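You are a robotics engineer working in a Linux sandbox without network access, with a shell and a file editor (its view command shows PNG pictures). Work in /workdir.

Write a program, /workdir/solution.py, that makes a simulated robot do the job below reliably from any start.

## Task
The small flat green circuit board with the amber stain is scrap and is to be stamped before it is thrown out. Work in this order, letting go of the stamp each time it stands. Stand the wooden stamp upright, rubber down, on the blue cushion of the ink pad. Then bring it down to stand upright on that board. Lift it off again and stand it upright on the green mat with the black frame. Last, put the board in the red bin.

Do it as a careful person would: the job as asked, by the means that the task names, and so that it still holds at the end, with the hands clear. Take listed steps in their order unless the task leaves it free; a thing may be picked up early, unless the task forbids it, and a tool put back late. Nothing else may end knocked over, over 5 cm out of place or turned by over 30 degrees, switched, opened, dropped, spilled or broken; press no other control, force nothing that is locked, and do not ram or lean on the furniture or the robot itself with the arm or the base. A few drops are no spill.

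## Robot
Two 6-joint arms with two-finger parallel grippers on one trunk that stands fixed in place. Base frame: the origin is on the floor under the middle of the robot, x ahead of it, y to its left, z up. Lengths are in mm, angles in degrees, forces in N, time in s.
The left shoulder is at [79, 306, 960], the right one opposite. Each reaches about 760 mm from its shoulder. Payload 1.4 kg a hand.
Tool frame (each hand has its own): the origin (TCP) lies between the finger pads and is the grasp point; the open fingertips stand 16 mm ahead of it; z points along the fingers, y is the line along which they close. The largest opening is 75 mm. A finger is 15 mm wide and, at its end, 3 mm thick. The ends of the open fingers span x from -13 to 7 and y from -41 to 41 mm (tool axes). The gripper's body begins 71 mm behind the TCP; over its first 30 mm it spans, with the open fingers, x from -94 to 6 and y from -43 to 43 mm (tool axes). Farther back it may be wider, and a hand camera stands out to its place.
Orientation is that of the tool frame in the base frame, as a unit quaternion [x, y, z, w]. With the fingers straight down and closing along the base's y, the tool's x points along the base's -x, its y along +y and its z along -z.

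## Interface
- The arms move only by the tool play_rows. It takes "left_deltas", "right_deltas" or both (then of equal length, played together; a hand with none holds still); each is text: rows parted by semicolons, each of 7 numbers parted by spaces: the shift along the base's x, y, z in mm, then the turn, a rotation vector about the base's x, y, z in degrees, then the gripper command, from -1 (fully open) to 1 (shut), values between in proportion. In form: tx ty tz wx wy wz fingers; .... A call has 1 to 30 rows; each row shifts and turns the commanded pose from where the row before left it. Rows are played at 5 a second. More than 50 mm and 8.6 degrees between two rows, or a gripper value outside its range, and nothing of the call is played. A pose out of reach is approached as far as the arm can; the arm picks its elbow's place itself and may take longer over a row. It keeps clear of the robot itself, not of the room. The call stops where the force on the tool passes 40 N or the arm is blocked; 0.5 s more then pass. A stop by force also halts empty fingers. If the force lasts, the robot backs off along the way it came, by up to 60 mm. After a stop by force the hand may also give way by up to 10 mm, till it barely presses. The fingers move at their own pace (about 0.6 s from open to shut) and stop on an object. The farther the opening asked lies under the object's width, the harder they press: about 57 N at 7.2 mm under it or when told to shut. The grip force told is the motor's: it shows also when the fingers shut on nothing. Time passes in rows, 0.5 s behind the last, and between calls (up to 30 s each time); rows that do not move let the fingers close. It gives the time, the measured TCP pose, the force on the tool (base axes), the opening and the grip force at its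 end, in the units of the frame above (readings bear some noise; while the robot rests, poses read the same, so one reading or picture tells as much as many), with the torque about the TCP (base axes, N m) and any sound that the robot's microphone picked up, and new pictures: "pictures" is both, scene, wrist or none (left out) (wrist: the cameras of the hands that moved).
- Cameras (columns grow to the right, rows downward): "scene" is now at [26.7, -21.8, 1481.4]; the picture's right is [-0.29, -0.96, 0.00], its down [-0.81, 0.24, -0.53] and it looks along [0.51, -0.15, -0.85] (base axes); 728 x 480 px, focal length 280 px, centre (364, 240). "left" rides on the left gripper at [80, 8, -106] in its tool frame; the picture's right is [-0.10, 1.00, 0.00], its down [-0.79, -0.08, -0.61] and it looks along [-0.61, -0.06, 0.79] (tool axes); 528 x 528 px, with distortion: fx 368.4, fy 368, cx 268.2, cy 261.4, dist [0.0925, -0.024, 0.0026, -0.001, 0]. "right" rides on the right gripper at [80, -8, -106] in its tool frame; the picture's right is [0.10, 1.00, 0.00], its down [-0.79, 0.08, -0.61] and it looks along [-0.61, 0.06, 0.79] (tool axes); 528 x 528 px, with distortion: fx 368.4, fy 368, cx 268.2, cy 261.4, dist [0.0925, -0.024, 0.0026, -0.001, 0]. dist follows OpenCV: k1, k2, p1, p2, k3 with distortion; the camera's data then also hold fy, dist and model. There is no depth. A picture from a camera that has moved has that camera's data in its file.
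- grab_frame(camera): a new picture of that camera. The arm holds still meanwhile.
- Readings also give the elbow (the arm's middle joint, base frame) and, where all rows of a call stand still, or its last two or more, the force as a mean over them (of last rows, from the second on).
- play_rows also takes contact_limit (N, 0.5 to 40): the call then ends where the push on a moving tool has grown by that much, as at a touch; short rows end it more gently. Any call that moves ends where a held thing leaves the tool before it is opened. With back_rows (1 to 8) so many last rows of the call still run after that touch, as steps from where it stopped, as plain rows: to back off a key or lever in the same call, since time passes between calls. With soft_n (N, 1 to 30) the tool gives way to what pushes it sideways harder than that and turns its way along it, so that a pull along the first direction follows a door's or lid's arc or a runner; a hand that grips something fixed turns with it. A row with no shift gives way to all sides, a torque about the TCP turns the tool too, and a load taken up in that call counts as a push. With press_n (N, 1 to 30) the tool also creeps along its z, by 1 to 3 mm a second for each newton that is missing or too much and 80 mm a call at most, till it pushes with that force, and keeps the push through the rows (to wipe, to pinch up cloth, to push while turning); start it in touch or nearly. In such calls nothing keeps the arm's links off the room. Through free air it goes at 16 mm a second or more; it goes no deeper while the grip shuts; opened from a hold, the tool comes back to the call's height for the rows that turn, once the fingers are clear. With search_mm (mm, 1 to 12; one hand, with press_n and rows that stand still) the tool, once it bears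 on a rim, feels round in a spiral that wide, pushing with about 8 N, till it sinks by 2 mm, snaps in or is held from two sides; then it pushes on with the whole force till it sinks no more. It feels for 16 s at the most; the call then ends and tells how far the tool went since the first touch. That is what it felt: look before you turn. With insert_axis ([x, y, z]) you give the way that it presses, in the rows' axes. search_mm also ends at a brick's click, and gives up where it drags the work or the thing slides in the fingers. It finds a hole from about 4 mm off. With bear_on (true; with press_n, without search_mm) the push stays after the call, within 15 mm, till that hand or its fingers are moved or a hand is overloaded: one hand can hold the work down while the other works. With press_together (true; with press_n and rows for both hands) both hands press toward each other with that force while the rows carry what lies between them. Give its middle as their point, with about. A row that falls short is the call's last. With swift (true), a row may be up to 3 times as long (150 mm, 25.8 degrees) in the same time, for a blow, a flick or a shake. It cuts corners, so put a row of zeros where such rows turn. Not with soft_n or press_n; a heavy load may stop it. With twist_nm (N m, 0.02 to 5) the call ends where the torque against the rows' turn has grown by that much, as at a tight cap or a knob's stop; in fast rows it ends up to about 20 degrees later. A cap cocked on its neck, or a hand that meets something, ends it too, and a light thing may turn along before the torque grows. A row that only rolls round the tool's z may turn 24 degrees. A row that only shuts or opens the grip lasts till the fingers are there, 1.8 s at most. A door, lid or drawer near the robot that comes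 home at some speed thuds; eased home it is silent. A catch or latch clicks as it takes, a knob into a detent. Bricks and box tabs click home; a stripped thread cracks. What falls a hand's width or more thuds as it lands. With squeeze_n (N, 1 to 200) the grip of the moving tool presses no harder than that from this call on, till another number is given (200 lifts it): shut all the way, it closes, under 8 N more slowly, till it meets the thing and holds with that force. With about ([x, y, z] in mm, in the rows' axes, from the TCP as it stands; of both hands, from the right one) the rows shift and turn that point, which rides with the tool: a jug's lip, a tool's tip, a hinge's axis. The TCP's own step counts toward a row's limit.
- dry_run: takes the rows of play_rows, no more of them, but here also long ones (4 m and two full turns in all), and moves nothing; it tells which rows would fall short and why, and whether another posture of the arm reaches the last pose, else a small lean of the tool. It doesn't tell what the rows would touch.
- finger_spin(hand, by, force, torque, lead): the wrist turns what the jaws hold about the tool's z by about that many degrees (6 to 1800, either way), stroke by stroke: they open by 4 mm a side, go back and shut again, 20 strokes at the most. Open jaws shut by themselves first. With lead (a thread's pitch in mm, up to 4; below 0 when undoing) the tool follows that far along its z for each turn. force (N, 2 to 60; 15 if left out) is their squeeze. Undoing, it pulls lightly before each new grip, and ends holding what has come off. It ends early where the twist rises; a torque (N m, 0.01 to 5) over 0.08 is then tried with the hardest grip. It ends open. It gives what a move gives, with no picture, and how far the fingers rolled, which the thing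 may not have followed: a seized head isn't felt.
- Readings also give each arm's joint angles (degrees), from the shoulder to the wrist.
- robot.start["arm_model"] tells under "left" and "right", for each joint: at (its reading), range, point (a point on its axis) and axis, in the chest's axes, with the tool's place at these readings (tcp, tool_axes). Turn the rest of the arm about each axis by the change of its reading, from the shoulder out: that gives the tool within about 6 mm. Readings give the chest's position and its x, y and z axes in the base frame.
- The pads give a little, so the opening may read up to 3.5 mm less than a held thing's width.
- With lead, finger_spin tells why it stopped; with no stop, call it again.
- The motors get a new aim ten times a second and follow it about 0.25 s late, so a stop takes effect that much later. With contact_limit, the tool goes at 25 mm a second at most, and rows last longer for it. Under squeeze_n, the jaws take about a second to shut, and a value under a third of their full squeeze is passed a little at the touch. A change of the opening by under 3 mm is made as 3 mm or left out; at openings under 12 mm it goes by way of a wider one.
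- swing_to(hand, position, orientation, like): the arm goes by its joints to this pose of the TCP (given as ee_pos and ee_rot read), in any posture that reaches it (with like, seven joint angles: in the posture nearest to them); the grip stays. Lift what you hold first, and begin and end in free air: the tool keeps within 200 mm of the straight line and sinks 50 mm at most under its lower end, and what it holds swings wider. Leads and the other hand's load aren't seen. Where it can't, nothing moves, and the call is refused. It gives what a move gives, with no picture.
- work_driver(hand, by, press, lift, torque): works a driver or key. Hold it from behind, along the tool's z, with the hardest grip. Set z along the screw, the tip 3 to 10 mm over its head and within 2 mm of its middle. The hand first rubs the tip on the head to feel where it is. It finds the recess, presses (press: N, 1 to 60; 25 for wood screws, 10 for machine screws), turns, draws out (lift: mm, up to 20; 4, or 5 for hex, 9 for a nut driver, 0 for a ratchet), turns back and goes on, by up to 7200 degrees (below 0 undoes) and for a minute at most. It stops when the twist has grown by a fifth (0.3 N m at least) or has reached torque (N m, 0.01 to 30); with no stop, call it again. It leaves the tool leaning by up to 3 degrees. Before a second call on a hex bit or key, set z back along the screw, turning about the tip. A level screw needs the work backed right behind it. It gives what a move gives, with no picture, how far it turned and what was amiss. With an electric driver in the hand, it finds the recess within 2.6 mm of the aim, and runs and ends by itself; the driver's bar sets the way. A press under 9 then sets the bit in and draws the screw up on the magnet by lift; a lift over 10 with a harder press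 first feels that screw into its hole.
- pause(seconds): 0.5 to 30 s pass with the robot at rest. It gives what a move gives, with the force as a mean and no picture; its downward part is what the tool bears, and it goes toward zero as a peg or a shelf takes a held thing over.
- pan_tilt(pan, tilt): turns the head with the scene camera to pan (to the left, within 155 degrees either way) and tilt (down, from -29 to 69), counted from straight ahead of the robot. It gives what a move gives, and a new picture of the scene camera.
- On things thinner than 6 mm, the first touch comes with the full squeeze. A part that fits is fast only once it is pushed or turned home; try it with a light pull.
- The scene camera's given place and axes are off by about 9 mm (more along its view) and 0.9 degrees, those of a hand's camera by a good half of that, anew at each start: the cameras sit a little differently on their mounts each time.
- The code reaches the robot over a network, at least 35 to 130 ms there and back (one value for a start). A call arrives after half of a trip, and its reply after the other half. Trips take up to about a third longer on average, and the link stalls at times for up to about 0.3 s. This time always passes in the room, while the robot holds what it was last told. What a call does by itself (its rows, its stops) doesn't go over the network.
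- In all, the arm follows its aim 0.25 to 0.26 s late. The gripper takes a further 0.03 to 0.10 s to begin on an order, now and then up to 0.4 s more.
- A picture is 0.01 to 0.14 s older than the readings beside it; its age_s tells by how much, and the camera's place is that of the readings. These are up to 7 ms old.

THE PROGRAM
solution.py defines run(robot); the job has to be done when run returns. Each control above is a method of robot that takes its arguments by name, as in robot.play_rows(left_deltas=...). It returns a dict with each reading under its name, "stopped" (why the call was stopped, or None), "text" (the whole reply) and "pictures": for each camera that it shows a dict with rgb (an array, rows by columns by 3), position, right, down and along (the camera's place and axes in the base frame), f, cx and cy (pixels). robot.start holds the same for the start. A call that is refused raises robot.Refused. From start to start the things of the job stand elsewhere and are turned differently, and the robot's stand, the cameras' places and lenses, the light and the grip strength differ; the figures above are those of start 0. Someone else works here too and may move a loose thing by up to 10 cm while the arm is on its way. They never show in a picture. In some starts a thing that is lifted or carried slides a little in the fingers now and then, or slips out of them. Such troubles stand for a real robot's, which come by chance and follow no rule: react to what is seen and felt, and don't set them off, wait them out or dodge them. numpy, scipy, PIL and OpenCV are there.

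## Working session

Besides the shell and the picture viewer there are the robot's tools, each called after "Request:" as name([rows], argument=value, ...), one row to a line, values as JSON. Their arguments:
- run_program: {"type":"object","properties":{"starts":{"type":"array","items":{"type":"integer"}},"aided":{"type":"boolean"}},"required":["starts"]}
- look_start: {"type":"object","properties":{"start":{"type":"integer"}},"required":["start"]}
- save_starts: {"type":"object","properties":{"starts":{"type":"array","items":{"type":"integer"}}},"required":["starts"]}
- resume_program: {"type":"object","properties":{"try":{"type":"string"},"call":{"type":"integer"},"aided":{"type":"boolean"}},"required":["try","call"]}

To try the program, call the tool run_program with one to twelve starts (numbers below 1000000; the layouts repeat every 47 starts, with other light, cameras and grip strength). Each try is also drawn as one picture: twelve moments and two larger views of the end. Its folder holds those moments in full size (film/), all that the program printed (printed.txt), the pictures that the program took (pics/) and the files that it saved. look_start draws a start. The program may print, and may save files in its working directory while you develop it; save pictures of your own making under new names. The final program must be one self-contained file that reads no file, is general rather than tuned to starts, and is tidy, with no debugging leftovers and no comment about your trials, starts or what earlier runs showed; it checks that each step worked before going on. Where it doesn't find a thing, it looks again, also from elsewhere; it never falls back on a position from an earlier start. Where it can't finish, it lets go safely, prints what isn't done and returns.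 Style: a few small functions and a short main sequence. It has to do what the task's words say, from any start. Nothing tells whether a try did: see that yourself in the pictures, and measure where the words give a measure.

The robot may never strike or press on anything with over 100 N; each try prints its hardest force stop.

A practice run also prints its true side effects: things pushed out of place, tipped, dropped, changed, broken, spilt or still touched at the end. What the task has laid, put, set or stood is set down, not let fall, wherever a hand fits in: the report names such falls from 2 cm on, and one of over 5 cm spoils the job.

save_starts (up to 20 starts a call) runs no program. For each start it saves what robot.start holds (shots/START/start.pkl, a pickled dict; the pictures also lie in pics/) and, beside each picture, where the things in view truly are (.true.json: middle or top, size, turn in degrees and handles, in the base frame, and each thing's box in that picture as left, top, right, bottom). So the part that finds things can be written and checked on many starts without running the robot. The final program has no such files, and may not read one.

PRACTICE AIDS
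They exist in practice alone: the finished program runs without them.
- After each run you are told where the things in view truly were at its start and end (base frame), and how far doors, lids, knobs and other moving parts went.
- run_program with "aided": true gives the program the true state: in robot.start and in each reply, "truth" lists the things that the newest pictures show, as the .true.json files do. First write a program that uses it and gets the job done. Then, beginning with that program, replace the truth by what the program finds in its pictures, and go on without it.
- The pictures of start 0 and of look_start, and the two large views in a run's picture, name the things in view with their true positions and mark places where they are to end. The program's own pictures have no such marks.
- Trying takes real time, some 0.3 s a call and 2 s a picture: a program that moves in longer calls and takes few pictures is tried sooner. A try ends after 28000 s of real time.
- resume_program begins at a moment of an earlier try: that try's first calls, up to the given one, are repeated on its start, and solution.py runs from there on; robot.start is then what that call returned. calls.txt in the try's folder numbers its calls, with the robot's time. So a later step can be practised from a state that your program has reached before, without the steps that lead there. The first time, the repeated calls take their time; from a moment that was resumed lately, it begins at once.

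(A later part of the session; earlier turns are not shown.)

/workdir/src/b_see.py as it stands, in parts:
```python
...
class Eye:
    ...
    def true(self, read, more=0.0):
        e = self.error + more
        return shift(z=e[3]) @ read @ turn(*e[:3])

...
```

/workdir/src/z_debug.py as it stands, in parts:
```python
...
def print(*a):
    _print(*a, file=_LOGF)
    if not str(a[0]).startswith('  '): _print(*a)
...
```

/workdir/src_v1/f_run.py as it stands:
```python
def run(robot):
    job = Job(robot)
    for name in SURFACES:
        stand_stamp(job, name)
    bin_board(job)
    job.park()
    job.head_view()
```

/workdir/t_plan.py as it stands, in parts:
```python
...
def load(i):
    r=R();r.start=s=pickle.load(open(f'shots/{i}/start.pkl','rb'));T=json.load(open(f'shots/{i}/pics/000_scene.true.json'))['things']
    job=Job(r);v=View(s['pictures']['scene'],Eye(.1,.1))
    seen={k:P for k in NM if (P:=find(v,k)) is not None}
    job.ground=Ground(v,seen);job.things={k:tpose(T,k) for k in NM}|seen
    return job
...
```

```bash
cd /workdir; cat src/d_stamp.py src/e_board.py src/f_run.py
```

```text
# ---------------------------------------------------------------- the stamp

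KNOB = shift(z=62)
RUBBER = box((-30, 30), (-15, 15), (0,))
BACK_OFF = shift(z=-80)


def spare(name, places):
    """How far the rubber stays inside a thing's surface, for stamp poses in that thing's frame."""
    return (SURFACES[name][:2] - abs(apply(places, RUBBER)[..., :2])).min((-1, -2))


def places_on(name):
    """Upright poses of the stamp in a thing's frame, and the risk of missing its surface with each."""
    y, yaw = grid((-24, -12, 0, 12, 24), range(0, 360, 10))
    places = shift(0, y, SURFACES[name][2]) @ turn(z=yaw)
    room = spare(name, places)
    return places[room > 6], (risk(room, 7) + abs(y) / 200)[room > 6]


def reach_risk(arm, ground, tools):
    """The risk of reaching the stamp with these tool poses: coming in along the fingers, and lifting it."""
    ease = np.min([arm.ease(T) for T in (tools, tools @ BACK_OFF, shift(z=35) @ tools)], 0)
    room = np.min([ground.clearance(tools @ shift(z=back), GRIPPER) for back in (0, -40, -80)], 0)
    return risk(ease, 4) + risk(room, 8)


def plan_stamp(arms, ground, stamp, name, target):
    """The arm, and the grip on the knob, with which the stamp is best taken and stood on the target."""
    ground.stamp = None
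    spin, tilt = grid(range(0, 360, 15), range(0, 71, 5))
    grips = KNOB @ aim(spin, tilt) @ shift(3, 0, 2)
    places, misses = places_on(name)
    plans = []
    for arm in arms:
        taking = reach_risk(arm, ground, stamp @ grips) + tilt / 400
        for i in np.flatnonzero(taking < 1):
            placing = reach_risk(arm, ground, target @ places @ grips[i]) + misses
            turning = abs(wrap(yaw_of(target @ places) - yaw_of(stamp))) / 2000
            plans.append((taking[i] + (placing + turning).min(), arm, grips[i]))
    cost, arm, grip = min(plans, key=lambda plan: plan[0], default=(np.inf, None, None))
    print('  plan', name, arm and arm.name, round(cost, 2), 'tilt', arm and round(180 - lean_of(grip)))
    if cost > 1.6:
        raise Trouble(f'no grip takes the stamp to the {name}')
    return arm, grip


def stamp_in_hand(arm, held):
    """The stamp's pose in the tool frame, as the hand's camera shows it: it may have slid since it was gripped."""
    if not 15 < arm.width() < 40:
        arm.way_back = []
        raise Trouble('the stamp is not in the hand')
    seen = track(arm.look(at_load=True), 'stamp', arm.pose() @ held, (6, 6, 6, 7, 7, 9))
    held = held if seen is None else inv(arm.pose()) @ seen
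    arm.load = apply(held, np.vstack([RUBBER, box((-30, 30), (-15, 15), (17,)), box((-9, 9), (-9, 9), (62,))]))
    return held


def take_stamp(job, arm, grip):
    """Closes in on the knob by sight, grips it and lifts the stamp. Gives its pose in the tool frame."""
    stamp = job.things['stamp']
    goal = stamp @ grip
    arm.travel(goal @ BACK_OFF, job.ground)
    for back, leeway in ((-40, 50), (0, 15), (0, 12), (0, 12)):
        seen = track(arm.look(), 'stamp', stamp, (30, 30, 8, 4, 4, 8))
        if not agree(seen, stamp, leeway, 20):
            raise Trouble('the stamp is not where it was')
        goal, stamp = shift(*(seen @ KNOB - stamp @ KNOB)[:3, 3]) @ goal, seen
        if norm(step(arm.pose(), goal)[:3]) < 2.5:
            break
        (arm.move if back else arm.settle)(goal @ shift(z=back))
    held = inv(arm.pose()) @ stamp
    arm.grip(0)
    arm.way_back, job.ground.stamp = [arm.command, arm.command @ BACK_OFF], None
    arm.move(shift(z=30) @ goal, 12)
    return stamp_in_hand(arm, held)


def set_stamp(job, arm, name, held):
    """Brings the stamp over the target by sight, sets it down by feel, lets go and backs off."""
    places, misses = places_on(name)

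    def tools(target):
        place = places[(reach_risk(arm, job.ground, target @ places @ inv(held)) + misses).argmin()]
        return shift(z=(35, 20, 0)) @ place @ inv(held)

    _, over, down = job.approach(arm, name, tools)
    arm.settle(over)
    place, held = down @ held, stamp_in_hand(arm, held)
    print('  goal', place[:3, 3], 'touched at', arm.touch_down(place @ inv(held)))
    arm.relax()
    arm.grip(OPEN)
    job.ground.stamp = arm.pose() @ held
    arm.move(arm.pose() @ BACK_OFF)


def check_stamp(job, name):
    """Makes sure with the head's camera that the stamp stands upright on the named thing."""
    job.survey('stamp', name)
    stamp = job.things['stamp']
    print('  stands', name, 'spare', spare(name, inv(job.things[name]) @ stamp).round(1))
    if lean_of(stamp) > 15 or spare(name, inv(job.things[name]) @ stamp) < -4:
        raise Trouble(f'the stamp does not stand upright on the {name}')


def stand_stamp(job, name):
    """Takes the stamp from wherever it is and stands it on the named thing."""
    job.survey('stamp', name)
    arm, grip = plan_stamp(job.arms, job.ground, job.things['stamp'], name, job.things[name])
    job.ground.stamp = job.things['stamp']
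    job.calibrate(arm)
    set_stamp(job, arm, name, take_stamp(job, arm, grip))
    check_stamp(job, name)


# ---------------------------------------------------------------- the board

BOARD = box((-80, -40, 0, 40, 80), (-50, 0, 50), (2.4,))
INSET = 16  # the grip lies this far inside both edges of a corner
PITCH = 20  # the hand points down by this much to pick the board up
TIPS = shift(-3, 0, -16)  # from a spot between the fingertips to the TCP
# The board is larger than the bin's floor. It goes in aslant, low corner first, into a corner at the bin's front (-1)
# or back (1): distance from the end wall and from the side wall, pitch and roll; on entering, and when seated.
SLANTS = {-1: ((24, 22, 20, 25), (-1, -2, 16, 18.5)), 1: ((32, 22, 14.5, 31), (7, -2, 11.5, 24))}


def board_grips():
    """Ways to pinch a corner, as the corner's signs, the heading of the fingers and the hand's roll."""
    return [((sx, sy), np.degrees(np.arctan2(-sy * np.sin(a), -sx * np.cos(a))), roll)
            for sx, sy, a, roll in product((-1, 1), (-1, 1), np.radians(range(-10, 101, 10)), (-90, 90))]


def grip_spot(grip):
    """The pinched spot in the board's frame, its x along the fingers."""
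    (sx, sy), heading, _ = grip
    return shift(sx * (80 - INSET), sy * (50 - INSET), 3.2) @ turn(z=heading)


def scoop_poses(grip):
    """Tool poses in the board's frame: in front of the corner, with a finger under it, and with it raised and pinched."""
    spot, hand = grip_spot(grip), aim(0, 90 - PITCH) @ turn(z=grip[2])
    length = apply(inv(spot), BOARD)[:, 0].max()
    return spot @ shift([-45, 11, 11], 0, [18, 16, length * np.sin(np.radians(PITCH)) + 8]) @ hand


def held_board(grip):
    """The pinched board's pose in the tool frame."""
    return inv(grip_spot(grip) @ aim(0, 90) @ turn(z=grip[2]))


def bin_poses(corner, end):
    """Poses of a board held by this corner, in the bin's frame: over the bin, entered, and seated."""
    flip = -end * corner[0]
    side = -flip * corner[1]
    poses = [shift(end * (75.5 - dx), side * (47 - dy), 3) @ turn(y=end * pitch) @ turn(x=-side * roll)
             @ turn(z=90 - 90 * flip) @ shift(80 * corner[0], 50 * corner[1], -2.4)
             for dx, dy, pitch, roll in SLANTS[end]]
    return np.array([shift(z=60) @ poses[0], *poses])


def bin_risk(job, arm, frame, corner, held):
    """The risk of putting the board in, toward either end of the bin."""
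    tools = frame @ np.array([bin_poses(corner, end) for end in SLANTS]) @ inv(held)
    return risk(arm.ease(tools).min(1), 5) + risk(job.ground.clearance(tools, GRIPPER).min(1) + 25, 8)


def scoop_risk(job, arm, boards, grip):
    """The risk of picking the board up with this grip, for each of the board's poses."""
    tools = boards[:, None] @ scoop_poses(grip)
    points = apply(tools[:, 1], HAND)
    gap = job.ground.edge - np.where(points[..., 2] < BENCH + 5, points[..., 0], 0).max(-1)
    room = job.ground.clearance(tools, GRIPPER).min(1)
    return risk(arm.ease(tools).min(1), 5) + risk(gap - 3, 4) + risk(room, 8)


def plan_board(job, arm, board):
    """The grip for picking the board up where it lies, or else (None, where to slide it first)."""
    edge = job.ground.edge
    x, dy, dyaw = grid(range(26, 48, 4), range(-150, 151, 30), range(-60, 61, 10))
    goals = shift(edge + x, board[1, 3] + dy, BENCH) @ turn(z=yaw_of(board) + dyaw)
    sweep = np.array([nudged(board, np.outer(step(board, goal), (0.3, 0.6, 1))) for goal in goals])
    slide = (risk(x - 20.0, 4) + abs(dy) / 600 + abs(dyaw) / 200 + risk(0.5 * distance(goals, board) + 3 - abs(dyaw), 4)
             + (job.ground.clearance(sweep, BOARD).min(1) < -9) * 0.7)
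    boards, grips = np.array([board, *goals]), board_grips()
    costs = np.array([scoop_risk(job, arm, boards, grip)
                      + bin_risk(job, arm, job.things['bin'], grip[0], held_board(grip)).min()
                      for grip in grips])
    best = (costs[:, 1:].min(0) + slide).argmin()
    print('  board plan: here', costs[:, 0].min().round(2), 'there', costs[:, 1 + best].min().round(2), slide[best].round(2),
          'inside', round(board[0, 3] - edge), 'goal', x[best], dy[best], dyaw[best])
    if costs[:, 0].min() < min(costs[:, 1 + best].min() + 0.4, 1.2):
        return grips[costs[:, 0].argmin()], None
    if costs[:, 1 + best].min() > 2:
        raise Trouble('no grip takes the board to the bin')
    return None, goals[best]


def slide_board(job, arm, board, goal):
    """Presses both fingertips on the middle of the board and draws it to the goal."""
    path = nudged(board, np.outer(step(board, goal), np.linspace(0, 1, 5)))
    azimuth, tilt = grid(range(-90, 91, 10), range(10, 51, 5))
    hands = shift(z=4) @ aim(azimuth - yaw_of(board), tilt) @ TIPS
    tools = path[:, None] @ hands
    inside = apply(tools, FINGERS[:4])[..., 0].min((0, 2)) - job.ground.edge
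    hand = hands[(risk(np.minimum(arm.ease(tools).min(0), arm.ease(shift(z=45) @ tools[0])), 5) + risk(inside - 5, 6)
                  + risk(job.ground.clearance(tools, GRIPPER).min(0), 8) + tilt / 200).argmin()]
    arm.travel(shift(z=45) @ board @ hand, job.ground)
    arm.settle(shift(z=30) @ board @ hand)
    seen = find(arm.look(), 'board', board)
    if not agree(seen, board, 20):
        raise Trouble('the board is not where it was')
    arm.touch_down(seen @ hand, 9)
    start, pressed = arm.pose(), arm.command
    goal = goal @ inv(board) @ start
    for _ in range(3):
        miss = step(arm.pose(), goal) * (1, 1, 0, 0, 0, 1)
        if abs(miss[0]) > 3:
            arm.follow(arm.line(nudged(arm.command, miss)), 14)
    print('  slid', step(start, arm.pose()), 'asked', step(start, goal))
    arm.relax()
    arm.move(shift(z=45) @ arm.pose())
    return arm.pose() @ inv(start) @ board


def bring_to_edge(job, arm):
    """Slides the board till a corner juts out over the bench's edge. Gives the grip for that corner."""
    for _ in range(6):
        board, view = job.inspect(arm, 'board')
        edges = front_edge(view, job.ground.edge + np.arange(-55, 75, 0.7), board[1, 3] + np.arange(-160, 160, 4))
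        if len(edges) >= 10:
            job.ground.edge = np.median(edges)
        print('  edge', len(edges), job.ground.edge)
        grip, goal = plan_board(job, arm, board)
        if grip is not None and len(edges) >= 10:
            return grip
        if len(edges) < 10:
            goal = shift(x=35) @ goal
        moved = slide_board(job, arm, board, goal)
        job.things['board'] = shift(*moved[:2, 3], BENCH) @ turn(z=yaw_of(moved))
    raise Trouble('the board does not come to the edge')


def scoop_board(job, arm, grip):
    """Brings a finger under the jutting corner, raises the corner to the slant of the hand and pinches it."""
    before, tools = job.things['board'], scoop_poses(grip)
    _, front, under, raised = job.approach(arm, 'board', lambda _: np.array([shift(z=45) @ tools[0], *tools]))
    if not agree(job.things['board'], before, 50, 15):
        raise Trouble('the board is not where it was')
    job.ground.edge += job.things['board'][0, 3] - before[0, 3]
    arm.settle(front)
    way = [arm.command]
    arm.settle(under, 12)
    way.append(arm.command)
    rise = arm.line(nudged(arm.eye.read(raised), arm.bias))[20::20]
    arm.play(rise, np.linspace(OPEN, 0, len(rise)))
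    arm.grip(0)
    held = held_board(grip)
    arm.load, arm.way_back = apply(held, BOARD), [arm.command, *way[::-1]]
    arm.move(shift(40, 0, 40) @ raised, 15)
    return board_in_hand(job, arm, held)


def board_in_hand(job, arm, held):
    """The board's pose in the tool frame, turned between the pads as the head's camera shows it."""
    seen = track(job.head_view(), 'board', arm.pose() @ held, (25, 25, 5, 3, 3, 20))
    if seen is None:
        raise Trouble('the board is not seen in the hand')
    print('  in hand', step(held, inv(arm.pose()) @ seen))
    return turn(y=step(held, inv(arm.pose()) @ seen)[4]) @ held


def seat_board(job, arm, corner, held):
    """Brings the board over the bin by sight, lowers it by feel, slides it home, lets go and backs out."""
    def tools(frame):
        return bin_poses(corner, list(SLANTS)[bin_risk(job, arm, frame, corner, held).argmin()]) @ inv(held)

    over, entered, seated = job.approach(arm, 'bin', tools)
    arm.settle(shift(z=-20) @ over)
    height = arm.touch_down(entered, 5)
    arm.move(shift(z=height + 3) @ seated, 8)
    print('  heights', height, arm.touch_down(shift(z=height - 8) @ seated, 5) + height - 8)
    arm.relax()
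    arm.grip(16)
    arm.move(arm.pose() @ shift(z=-60), 10)


def board_in_bin(job):
    """Whether the head's camera shows the board's green within the bin's outline."""
    job.survey('bin')
    view = job.head_view()
    return (view.coloured('board') & view.draw(SHAPES['bin'], job.things['bin'])).sum() > 200


def bin_board(job):
    """Gets the board off the bench by way of the bench's edge, and puts it in the bin."""
    arm = job.arms[1]
    job.survey('board', 'bin')
    job.calibrate(arm)
    job.inspect(arm, 'bin')
    grip = bring_to_edge(job, arm)
    held = scoop_board(job, arm, grip)
    seat_board(job, arm, grip[0], held)
    print('in bin', board_in_bin(job))


# ---------------------------------------------------------------- the job

def attempt(job, action, *args):
    """Tries a step a few times, with empty hands and a new look each time. Tells whether it was done."""
    for _ in range(5):
        try:
            action(job, *args)
            return True
        except (Trouble, job.robot.Refused) as trouble:
            print(f'Setback: {trouble}.')
            job.let_go()
    return False


def run(robot):
    job = Job(robot)
    steps = [(f'stand the stamp on the {name}', stand_stamp, name) for name in ('cushion', 'board', 'mat')]
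    steps.append(('put the board in the bin', bin_board))
    while steps and attempt(job, *steps[0][1:]):
        steps.pop(0)
    attempt(job, Job.park)
    print('Not done: ' + '; '.join(step[0] for step in steps) + '.' if steps else 'Done.')
```

```bash
cd /workdir; cat src/z_debug.py; cat ed.py build.sh
```

```text
# ======================================================================== DEBUG TAIL
import sys, pickle, traceback, time, os
np.set_printoptions(precision=1, suppress=True, linewidth=220)
NM = {'mat': 'cleaning jig', 'board': 'freshly soldered board', 'cushion': 'ink pad', 'bin': 'red reject bin', 'stamp': 'rubber stamp'}
DBG = {'truth': {}, 'n': 0, 'views': [], 'log': []}
_vi = View.__init__
def _vinit(s, picture, *a):
    _vi(s, picture, *a); s.pic = picture
View.__init__ = _vinit
_LOGF = open('log.txt', 'w', buffering=1)
_print = print
def print(*a):
    _print(*a, file=_LOGF)
    if not str(a[0]).startswith('  '): _print(*a)
def _tr(name):
    t = DBG['truth'].get(NM[name] + ('_top' if name == 'cushion' else ''))
    return t
class _Spy:
    def __init__(s, r):
        s.r, s.start, s.Refused = r, r.start, r.Refused
    def __getattr__(s, k):
        def call(**kw):
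            r = getattr(s.r, k)(**kw); DBG['n'] += 1; DBG['t'] = r.get('t', DBG.get('t'))
            for t in r.get('truth') or []: DBG['truth'][t['name'] + ('_top' if 'top' in t else '')] = t
            ex = [x for x in r['text'].split('\n') if not x.startswith(('left_', 'right_', 'chest', 'head', 't:', 'truth', 'left joints', 'right joints', 'stopped in'))]
            if k != 'grab_frame' and (ex or r['stopped']): print('  #', DBG['n'], k, r['stopped'], ' | '.join(ex)[:260])
            if k == 'play_rows':
                n = next(iter(kw))[:-7]; T = shift(*r[n + '_ee_pos']); T[:3, :3] = Rotation.from_quat(r[n + '_ee_rot']).as_matrix()
                print('   >', DBG['n'], sys._getframe(2).f_code.co_name, sys._getframe(3).f_code.co_name, sys._getframe(4).f_code.co_name, T[:3, 3], 'lag', step(sys._getframe(1).f_locals['self'].command, T), 'F', np.array(r[n + '_force']), 'w', r[n + '_grip_width'])
            return r
        return call
def _wrap(fn, kind):
    def f(view, name, *a, **k):
        view.last = None; e0 = (view.eye.error.copy(), view.eye.cov.copy())
        T = fn(view, name, *a, **k); t = _tr(name)
        DBG['views'].append((DBG['n'], kind, name, view.rgb.clip(0, 1.27).__mul__(200).astype(np.uint8), view.hidden.copy(), view.coloured(name), None if T is None else view.draw(SHAPES[name], T)))
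        DBG['log'].append(dict(n=DBG['n'], kind=kind, name=name, args=a, pic=view.pic, carrier=view.carrier, mount=view.mount, close=view.close, hidden=view.hidden.copy(), eye=e0, T=T, truth={k: _tr(k) for k in NM}))
        if view.close or T is None or kind == 'track' or name == 'stamp':
            s = '' if T is None else f"{T[:3, 3]} yaw {yaw_of(T):.0f} lean {lean_of(T):.1f}"
            if T is not None and t:
                c = apply(T, [[3.5 * (name == 'bin'), 0, 39 * (name == 'stamp')]])[0]
                s += f" err {c[:2] - t.get('top', t.get('centre'))[:2]} {wrap(yaw_of(T) - t['yaw'], 360 if name == 'bin' else 180):.0f} true z {t.get('foot_top_z', [0])[0]} tilt {t.get('tilt')}"
            print(f"  {DBG['n']} {kind} {name} {'hand' if view.close else 'head'} ov {view.last or 0:.2f} {s}", view.eye.error if view.close and name != 'stamp' else '')
        return T
    return f
find, track = _wrap(find, 'find'), _wrap(track, 'track')
_cm = camera_mount
def camera_mount(views):
    views[0].last = None; m = _cm(views); print('  mount', views[0].last); return m
_run = run
def run(robot):
    try: _run(_Spy(robot))
    except Trouble as e: print('TROUBLE', e)
    except Exception: print(traceback.format_exc()[-500:])
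    os.makedirs('dbg', exist_ok=True)
    for k, (n, kind, name, rgb, hid, col, model) in enumerate(DBG['views']):
        im = rgb[..., ::-1].copy()
        for m, c in ((hid, (0, 255, 255)), (col, (255, 0, 255)), (model, (255, 0, 0))):
            if m is not None: cv2.drawContours(im, cv2.findContours(m.astype(np.uint8), cv2.RETR_LIST, 1)[0], -1, c, 1)
        cv2.imwrite(f'dbg/{n:03d}_{name}{k}{"_scene" * (im.shape[0] != 528)}.jpg', im)
    pickle.dump(DBG['log'], open('views.pkl', 'wb'))
    print('end t', DBG['t'], 'calls', DBG['n'], 'cpu', round(time.process_time()))
def sub(f, a, b):
    s=open(f).read(); assert s.count(a)==1, (f,a,s.count(a)); open(f,'w').write(s.replace(a,b))
def between(f, a, b, new):
    s=open(f).read(); i=s.index(a); j=s.index(b,i); open(f,'w').write(s[:i]+new+s[j:])
A,B,C,D,Eb,F,Z=[f'/workdir/src/{n}.py' for n in ('a_geom','b_see','c_arm','d_stamp','e_board','f_run','z_debug')]
#!/bin/bash
cd /workdir
cat src/a_geom.py src/b_see.py src/c_arm.py src/d_stamp.py src/e_board.py src/f_run.py > solution.py
[ "$1" = final ] || cat src/z_debug.py >> solution.py
python -c "import ast;ast.parse(open('solution.py').read())"
```

```bash
cd /workdir; ls runs | tail -20; cat lib.py | head -60; cat t_plan.py; ls shots | wc -l
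```

```text
012_start45
012_start9
013_start0
013_start10
014_start0
014_start10
014_start17
014_start3
015_start0
015_start10
015_start17
015_start3
016_start0
016_start17
016_start2
016_start3
016_start30
016_start45
016_start46
016_start9
import sys,pickle,json,time,glob
exec(''.join(open(f'/workdir/src/{f}.py').read() for f in ('a_geom','b_see','c_arm','d_stamp','e_board')))
np.set_printoptions(precision=1,suppress=True,linewidth=200)
def logs(d): return pickle.load(open(f'/workdir/runs/{d}/views.pkl','rb'))
def mkview(e):
    eye=Eye(1,1);eye.error,eye.cov=e['eye'][0].copy(),e['eye'][1].copy()
    v=View(e['pic'],eye,e['carrier'] if e['close'] else None,e['mount']);v.hidden=e['hidden'].copy();return v
def tpose(t,k):
    return shift(*t.get('top',t.get('centre'))[:2],t['foot_top_z'][0] if k=='stamp' else BENCH)@turn(z=t['yaw'])@shift(x=-3.5*(k=='bin'))
def overlay(v,name,T=None,rays=None):
    im=(v.rgb.clip(0,1.27)*200).astype(np.uint8)[...,::-1].copy()
    for m,c in ((v.hidden,(0,255,255)),(v.coloured(name),(255,0,255)),(None if T is None else v.draw(SHAPES[name],T),(255,0,0))):
        if m is not None: cv2.drawContours(im,cv2.findContours(m.astype(np.uint8),cv2.RETR_LIST,1)[0],-1,c,1)
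    if rays is not None:
        for u in v.pixels(apply(v.pose(),np.c_[rays,np.ones(len(rays))]*100)): cv2.circle(im,tuple(u.round().astype(int)),1,(0,0,255),-1)
    return im
import sys,pickle,json,time
exec(''.join(open(f'src/{f}.py').read() for f in ('a_geom','b_see','c_arm','d_stamp','e_board')))
np.set_printoptions(precision=1,suppress=True,linewidth=200)
NM={'mat':'cleaning jig','board':'freshly soldered board','cushion':'ink pad','bin':'red reject bin','stamp':'rubber stamp'}
def tpose(T,k):
    t=[t for t in T if t['name']==NM[k] and ('top' in t)==(k=='cushion')]
    if not t: return None
    t=t[0];return shift(*t.get('top',t.get('centre'))[:2],BENCH)@turn(z=t['yaw'])@shift(x=-3.5*(k=='bin'))
class R: pass
def load(i):
    r=R();r.start=s=pickle.load(open(f'shots/{i}/start.pkl','rb'));T=json.load(open(f'shots/{i}/pics/000_scene.true.json'))['things']
    job=Job(r);v=View(s['pictures']['scene'],Eye(.1,.1))
    seen={k:P for k in NM if (P:=find(v,k)) is not None}
    job.ground=Ground(v,seen);job.things={k:tpose(T,k) for k in NM}|seen
    return job
if __name__=='__main__':
  _p=print
  for i in range(int(sys.argv[1]),47,2):
    job=load(i);job.ground.stamp=None;st=job.things['stamp'];out=[];t0=time.time()
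    print=lambda *a:out.append(' '.join(map(str,a[2:])))
    for name in SURFACES:
        try: arm,grip=plan_stamp(job.arms,job.ground,st,name,job.things[name])
        except Trouble as e: break
        pl,m=places_on(name);st=job.things[name]@pl[(reach_risk(arm,job.ground,job.things[name]@pl@grip)+m).argmin()]
    _p(i,' | '.join(out),'%.1fs'%(time.time()-t0))
60
```

```bash
cd /workdir; d=$(ls -d runs/016_*30* | head -1); grep -v '^   >' $d/log.txt | cut -c1-190 | head -90
```

```text
  5 find stamp head ov 0.82 [509.3 291.9 882.4] yaw 104 lean 0.7 err [12.8 15.9] 0 true z 885.0 tilt 0 
  5 track stamp head ov 0.82 [509.7 292.  882. ] yaw 104 lean 0.9 err [13.1 16.1] 0 true z 885.0 tilt 0 
  plan cushion left 0.26 tilt 30
  mount (array([-5.3, -0.2, -2.4]), np.float64(2.128028408954924), array([165.8, 215. , 369.5, 200. ]))
  11 find cushion hand ov 0.96 [394.9 144.  885. ] yaw 10 lean 0.0 err [ 2.9 -4. ] 2 true z 0 tilt None [-2.   2.7  0.5 -1. ]
  11 find cushion hand ov 0.96 [397.3 147.1 884.9] yaw 10 lean 0.0 err [ 5.3 -0.9] 2 true z 0 tilt None [-1.6  2.8  0.4 -0.8]
  11 find cushion hand ov 0.96 [393.3 140.4 885.1] yaw 9 lean 0.0 err [ 1.3 -7.6] 1 true z 0 tilt None [-1.5  2.5  1.7 -1.3]
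  13 track stamp hand ov 0.87 [500.9 275.7 885.2] yaw 106 lean 1.3 err [4.7 0.5] 2 true z 885.0 tilt 0 
  15 track stamp hand ov 0.84 [502.4 277.  884.3] yaw 106 lean 1.3 err [6.4 1.9] 2 true z 885.0 tilt 0 
  18 track stamp hand ov 0.85 [500.4 277.  886.1] yaw 108 lean 1.4 err [4.5 1.9] 4 true z 885.0 tilt 0 
  23 track stamp hand ov 0.85 [500.5 276.8 886. ] yaw 108 lean 1.6 err [5.1 1.7] 4 true z 885.0 tilt 0 
  26 track stamp hand ov 0.87 [500.2 275.  918.8] yaw 106 lean 1.8 err [ 2.1 -0.3] 2 true z 916.0 tilt 0 
  28 find cushion hand ov 0.00  [-1.5  2.5  1.7 -1.3]
Setback: the cushion is not where it was.
  35 find stamp head ov 0.84 [510.5 285.5 882.7] yaw 102 lean 0.7 err [13.1 16.2] -1 true z 885.0 tilt 0 
  35 track stamp head ov 0.85 [510.9 285.7 882.3] yaw 102 lean 0.9 err [13.4 16.3] -1 true z 885.0 tilt 0 
  plan cushion left 0.25 tilt 25
  37 track stamp hand ov 0.89 [503.2 267.6 883.9] yaw 104 lean 1.2 err [ 6.1 -0.7] 1 true z 885.0 tilt 0 
  39 track stamp hand ov 0.88 [502.3 267.4 884.7] yaw 104 lean 1.2 err [ 5.1 -0.9] 1 true z 885.0 tilt 0 
  42 track stamp hand ov 0.86 [501.7 270.2 885.2] yaw 105 lean 1.0 err [4.7 1.9] 2 true z 885.0 tilt 0 
  45 track stamp hand ov 0.86 [501.5 270.4 885.4] yaw 105 lean 1.0 err [4.7 2.1] 2 true z 885.0 tilt 0 
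  48 track stamp hand ov 0.89 [499.3 270.6 913.1] yaw 105 lean 2.5 err [2.7 0.9] 2 true z 912.0 tilt 1 
  50 find cushion hand ov 0.94 [395.6 143.6 885. ] yaw 9 lean 0.0 err [ 3.6 -4.4] 1 true z 0 tilt None [-0.7  2.9  1.2 -1.3]
  52 track cushion hand ov 0.98 [393.4 140.8 885.8] yaw 9 lean 0.4 err [ 1.4 -7.2] 1 true z 0 tilt None [-0.7  2.9  1.2 -1.3]
  56 track stamp hand ov 0.86 [391.8 141.7 920.2] yaw 10 lean 0.7 err [-0.6 -6. ] 2 true z 916.0 tilt 3 
  goal [393.4 140.9 899.8] touched at 1.8714419969986693
  67 find stamp head ov 0.77 [419.5 163.2 884.3] yaw 9 lean 1.0 err [20.7 17.5] 1 true z 899.0 tilt 0 
  67 track stamp head ov 0.75 [411.4 159.9 897.8] yaw 8 lean 2.2 err [11.8 13.5] 0 true z 899.0 tilt 0 
  stands cushion spare 9.2
  68 find stamp head ov 0.79 [419.6 163.2 884.3] yaw 9 lean 0.8 err [20.5 17.7] 1 true z 899.0 tilt 0 
  68 track stamp head ov 0.75 [411.2 159.8 897.9] yaw 8 lean 2.0 err [11.4 13.7] 0 true z 899.0 tilt 0 
  plan board left 0.11 tilt 35
  70 track stamp hand ov 0.94 [404.1 136.5 902. ] yaw 10 lean 1.3 err [ 4.2 -8.4] 2 true z 899.0 tilt 0 
  72 track stamp hand ov 0.94 [402.1 135.6 902.7] yaw 10 lean 1.6 err [ 2.2 -8.9] 2 true z 899.0 tilt 0 
  75 track stamp hand ov 0.93 [401.2 135.3 902.9] yaw 11 lean 0.3 err [ 1.9 -9.7] 3 true z 899.0 tilt 0 
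  78 track stamp hand ov 0.90 [398.2 136.8 923.9] yaw 11 lean 0.4 err [ 2.5 -9.2] 3 true z 919.0 tilt 1 
  80 find board hand ov 0.97 [487.4 -63.7 884.9] yaw 12 lean 0.1 err [  1.4 -11.7] 1 true z 885.0 tilt 0 [-1.   3.4  2.3 -6. ]
  82 track board hand ov 0.98 [485.7 -63.5 887.1] yaw 12 lean 0.2 err [ -0.3 -11.5] 1 true z 885.0 tilt 0 [-1.   3.4  2.3 -6. ]
  85 track stamp hand ov 0.89 [484.7 -62.6 911.2] yaw 12 lean 0.8 err [ -0.8 -10.7] 2 true z 908.0 tilt 1 
  goal [485.8 -63.5 891.1] touched at 1.370555980616814
  94 find stamp head ov 0.70 [502.6 -41.3 883.6] yaw 10 lean 0.3 err [13.7 14.9] -1 true z 890.0 tilt 0 
  94 track stamp head ov 0.69 [502.9 -40.7 887.1] yaw 10 lean 1.5 err [12.9 15.4] -1 true z 890.0 tilt 0 
  stands board spare 29.2
  95 find stamp head ov 0.70 [502.4 -41.3 883.7] yaw 10 lean 0.4 err [13.5 14.9] -1 true z 890.0 tilt 0 
  95 track stamp head ov 0.69 [502.7 -40.7 887.2] yaw 10 lean 1.5 err [12.7 15.4] -1 true z 890.0 tilt 0 
  plan mat right 0.79 tilt 65
  mount (array([  3.5,  -6.8, -12.8]), np.float64(4.411591287678883), array([189. , 204. , 376.9, 222. ]))
  101 find board hand ov 0.98 [487.3 -50.  884.9] yaw 7 lean 0.0 err [1.3 2. ] -4 true z 885.0 tilt 0 [ 2.7  0.7 -1.3  0.6]
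  101 find board hand ov 0.99 [487.7 -49.7 885.1] yaw 7 lean 0.1 err [1.7 2.3] -4 true z 885.0 tilt 0 [ 2.2  0.5 -1.4  0.1]
  101 find board hand ov 0.99 [483.9 -50.1 884.6] yaw 8 lean 0.1 err [-2.1  1.9] -3 true z 885.0 tilt 0 [ 2.   0.6 -2.1  0.7]
  103 track stamp hand ov 0.81 [491.2 -48.5 892.7] yaw 9 lean 3.0 err [2.7 5.5] -2 true z 890.0 tilt 0 
  105 track stamp hand ov 0.80 [492.9 -50.  893.7] yaw 9 lean 3.3 err [4.5 3.9] -2 true z 890.0 tilt 0 
  108 track stamp hand ov 0.81 [491.5 -48.8 894. ] yaw 7 lean 3.3 err [2.6 4.9] -4 true z 890.0 tilt 0 
  112 track stamp hand ov 0.81 [491.3 -46.5 894.6] yaw 8 lean 3.2 err [2.3 7.3] -3 true z 890.0 tilt 0 
  115 track stamp hand ov 0.80 [486.7 -48.3 911.4] yaw 9 lean 4.4 err [3.2 7.1] -2 true z 905.0 tilt 2 
  117 find mat hand ov 0.92 [713.4 -34.5 884.8] yaw 91 lean 0.1 err [23.4 15.5] 1 true z 885.0 tilt 0 [ 2.1 -0.4 -6.1  2.2]
  119 track mat hand ov 0.96 [718.2 -37.2 889.8] yaw 91 lean 0.8 err [28.2 12.8] 1 true z 885.0 tilt 0 [ 2.1 -0.4 -6.1  2.2]
  124 track stamp hand ov 0.82 [720.5 -36.6 911.3] yaw 10 lean 1.0 err [6.9 3.7] -1 true z 902.0 tilt 1 
  goal [718.2 -37.2 892.8] touched at 9.126343112357631
  132 find stamp head ov 0.75 [726.9 -22.7 883.5] yaw 11 lean 1.9 err [15.7 15.7] -1 true z 888.0 tilt 5 
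  132 track stamp head ov 0.76 [724.8 -22.8 886.3] yaw 11 lean 3.4 err [12.6 15.8] -1 true z 888.0 tilt 5 
  stands mat spare -2.8
  133 find stamp head ov 0.77 [725.1 -23.1 883.7] yaw 8 lean 1.3 err [14.6 15.6] -4 true z 888.0 tilt 5 
  133 track stamp head ov 0.77 [722.6 -23.3 886.4] yaw 9 lean 2.1 err [11.6 15.7] -3 true z 888.0 tilt 5 
  135 find bin hand ov 0.98 [ 478.5 -204.6  884.8] yaw -89 lean 0.0 err [3.5 4.9] 1 true z 885.0 tilt 0 [ 1.  -0.1 -6.1  0.6]
  137 find board hand ov 0.99 [484.6 -46.  884.9] yaw 12 lean 0.0 err [-1.4  6. ] 1 true z 885.0 tilt 0 [ 0.6  0.6 -6.1  0.8]
  edge 1 327.5
  board plan: here 32025852279.26 there 0.16 0.16 inside 157 goal 38.0 0.0 30.0
  141 find board hand ov 0.99 [424.8 -27.5 885. ] yaw 16 lean 0.0 err [0.8 3.5] 1 true z 885.0 tilt 0 [ 0.8  0.1 -6.3 -0.2]
Setback: the board is not where it was.
  146 find stamp head ov 0.76 [726.2 -23.  883.6] yaw 10 lean 1.5 err [15.3 15.5] -2 true z 888.0 tilt 5 
  146 track stamp head ov 0.78 [724.1 -23.  886.4] yaw 10 lean 2.9 err [12.2 15.6] -2 true z 888.0 tilt 5 
  148 find bin hand ov 0.99 [ 478.3 -204.6  884.8] yaw -89 lean 0.0 err [3.4 4.9] 1 true z 885.0 tilt 0 [ 0.9  0.1 -6.3  1.2]
  150 find board hand ov 0.99 [420.6 -23.8 885. ] yaw 16 lean 0.0 err [-3.4  7.2] 1 true z 885.0 tilt 0 [ 0.7  0.5 -6.3  0.9]
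  edge 28 312.9000000000002
  board plan: here 409277.77 there 0.17 0.21 inside 108 goal 38.0 -60.0 20.0
  154 find board hand ov 0.99 [425.7 -27.7 885. ] yaw 16 lean 0.0 err [1.7 3.3] 1 true z 885.0 tilt 0 [ 0.7 -0.4 -6.3  0.6]
  slid [-67.6 -60.5   1.6   1.3  -5.9  20.3] asked [-69.7 -59.2  -0.   -0.    0.   20. ]
  166 find board hand ov 0.99 [363.7 -84.4 885. ] yaw 30 lean 0.0 err [-2.3  6.6] 1 true z 885.0 tilt 0 [ 0.2  0.1 -6.5  1. ]
  edge 31 312.3000000000004
  board plan: here 0.49 there 0.23 0.08 inside 51 goal 34.0 0.0 0.0
  168 find board hand ov 0.99 [363.3 -91.7 885. ] yaw 28 lean 0.0 err [-2.7 -0.7] -1 true z 885.0 tilt 0 [ 1.  -0.1 -5.1  5.5]
  170 track board hand ov 0.99 [363.7 -92.  884.7] yaw 29 lean 0.1 err [-2.3 -1. ] -0 true z 885.0 tilt 0 [ 1.  -0.1 -5.1  5.5]
  179 track board head ov 0.94 [425.4 -82.4 958. ] yaw 31 lean 20.7 err [11.4 13.6] -1 true z 929.0 tilt 19 
  in hand [-21.6  -2.6  11.4  -0.9  -0.8  -0.4]
  181 find bin hand ov 0.97 [ 473.3 -209.1  884.8] yaw -90 lean 0.0 err [-1.7  0.4] 0 true z 885.0 tilt 0 [-0.6 -0.1 -5.   1. ]
  183 track bin hand ov 0.97 [ 473.8 -208.4  884.2] yaw -90 lean 0.2 err [-1.2  1.1] 0 true z 885.0 tilt 0 [-0.6 -0.1 -5.   1. ]
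  heights -1.952342936554487 -0.7727003073251808
  198 find stamp head ov 0.76 [726.4 -23.  883.5] yaw 10 lean 1.7 err [15.4 15.5] -2 true z 888.0 tilt 5 
  198 track stamp head ov 0.76 [724.4 -22.9 886.3] yaw 11 lean 3.2 err [12.4 15.7] -1 true z 888.0 tilt 5 
```

```bash
cd /workdir; python - <<'E'
import json
d=json.load(open('shots/45/pics/000_scene.true.json'))
for k,v in d.items():
    if k=='things':
        for t in v: print(t)
    else: print(k,v)
E
ls runs/016_start30 runs/016_start30/film
```

```text
time_s 0.0
{'name': 'rubber stamp', 'centre': [452.0, 480.0, 924.0], 'size': [62.0, 32.0, 78.0], 'yaw': -111.0, 'tilt': 0, 'foot_top_z': [885.0, 963.0], 'handles': [[452.0, 480.0, 946.0]], 'box': [242, 185, 268, 217]}
{'name': 'ink pad', 'top': [553.0, 487.0, 899.0], 'size': [96.0, 58.0], 'yaw': 178.0}
{'name': 'freshly soldered board', 'centre': [494.0, 99.0, 887.0], 'size': [160.0, 100.0, 5.0], 'yaw': 113.0, 'tilt': 0, 'foot_top_z': [885.0, 890.0], 'box': [372, 217, 446, 255]}
{'name': 'cleaning jig', 'centre': [790.0, 100.0, 889.0], 'size': [240.0, 180.0, 8.0], 'yaw': -90.0, 'tilt': 0, 'foot_top_z': [885.0, 894.0], 'box': [385, 132, 481, 189]}
{'name': 'red reject bin', 'top': [530.0, -144.0, 888.0], 'size': [144.0, 88.0], 'yaw': 79.0}
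{'name': 'red reject bin', 'centre': [530.0, -143.0, 907.0], 'size': [163.0, 106.0, 44.0], 'yaw': 79.0, 'tilt': 0, 'foot_top_z': [885.0, 929.0], 'box': [476, 211, 564, 284]}
{'name': 'ink pad', 'centre': [552.0, 451.0, 893.0], 'size': [110.0, 144.0, 16.0], 'yaw': 178.0, 'tilt': 0, 'foot_top_z': [885.0, 901.0], 'box': [252, 163, 318, 206]}
{'name': 'driver spindle', 'centre': [755.0, -255.0, 916.0], 'moves': 'slides', 'axis': [0.0, -1.0, 0.0], 'now': -0.0, 'shut_open': [0.0, 8.0], 'box': [567, 183, 587, 192]}
runs/016_start30:
calls.txt
dbg
film
film.png
log.txt
pics
printed.txt
solution.py
views.pkl

runs/016_start30/film:
00_0s.png
01_21s.png
02_52s.png
03_71s.png
04_97s.png
05_122s.png
06_150s.png
07_183s.png
08_228s.png
09_262s.png
10_322s.png
11_360s.png
```

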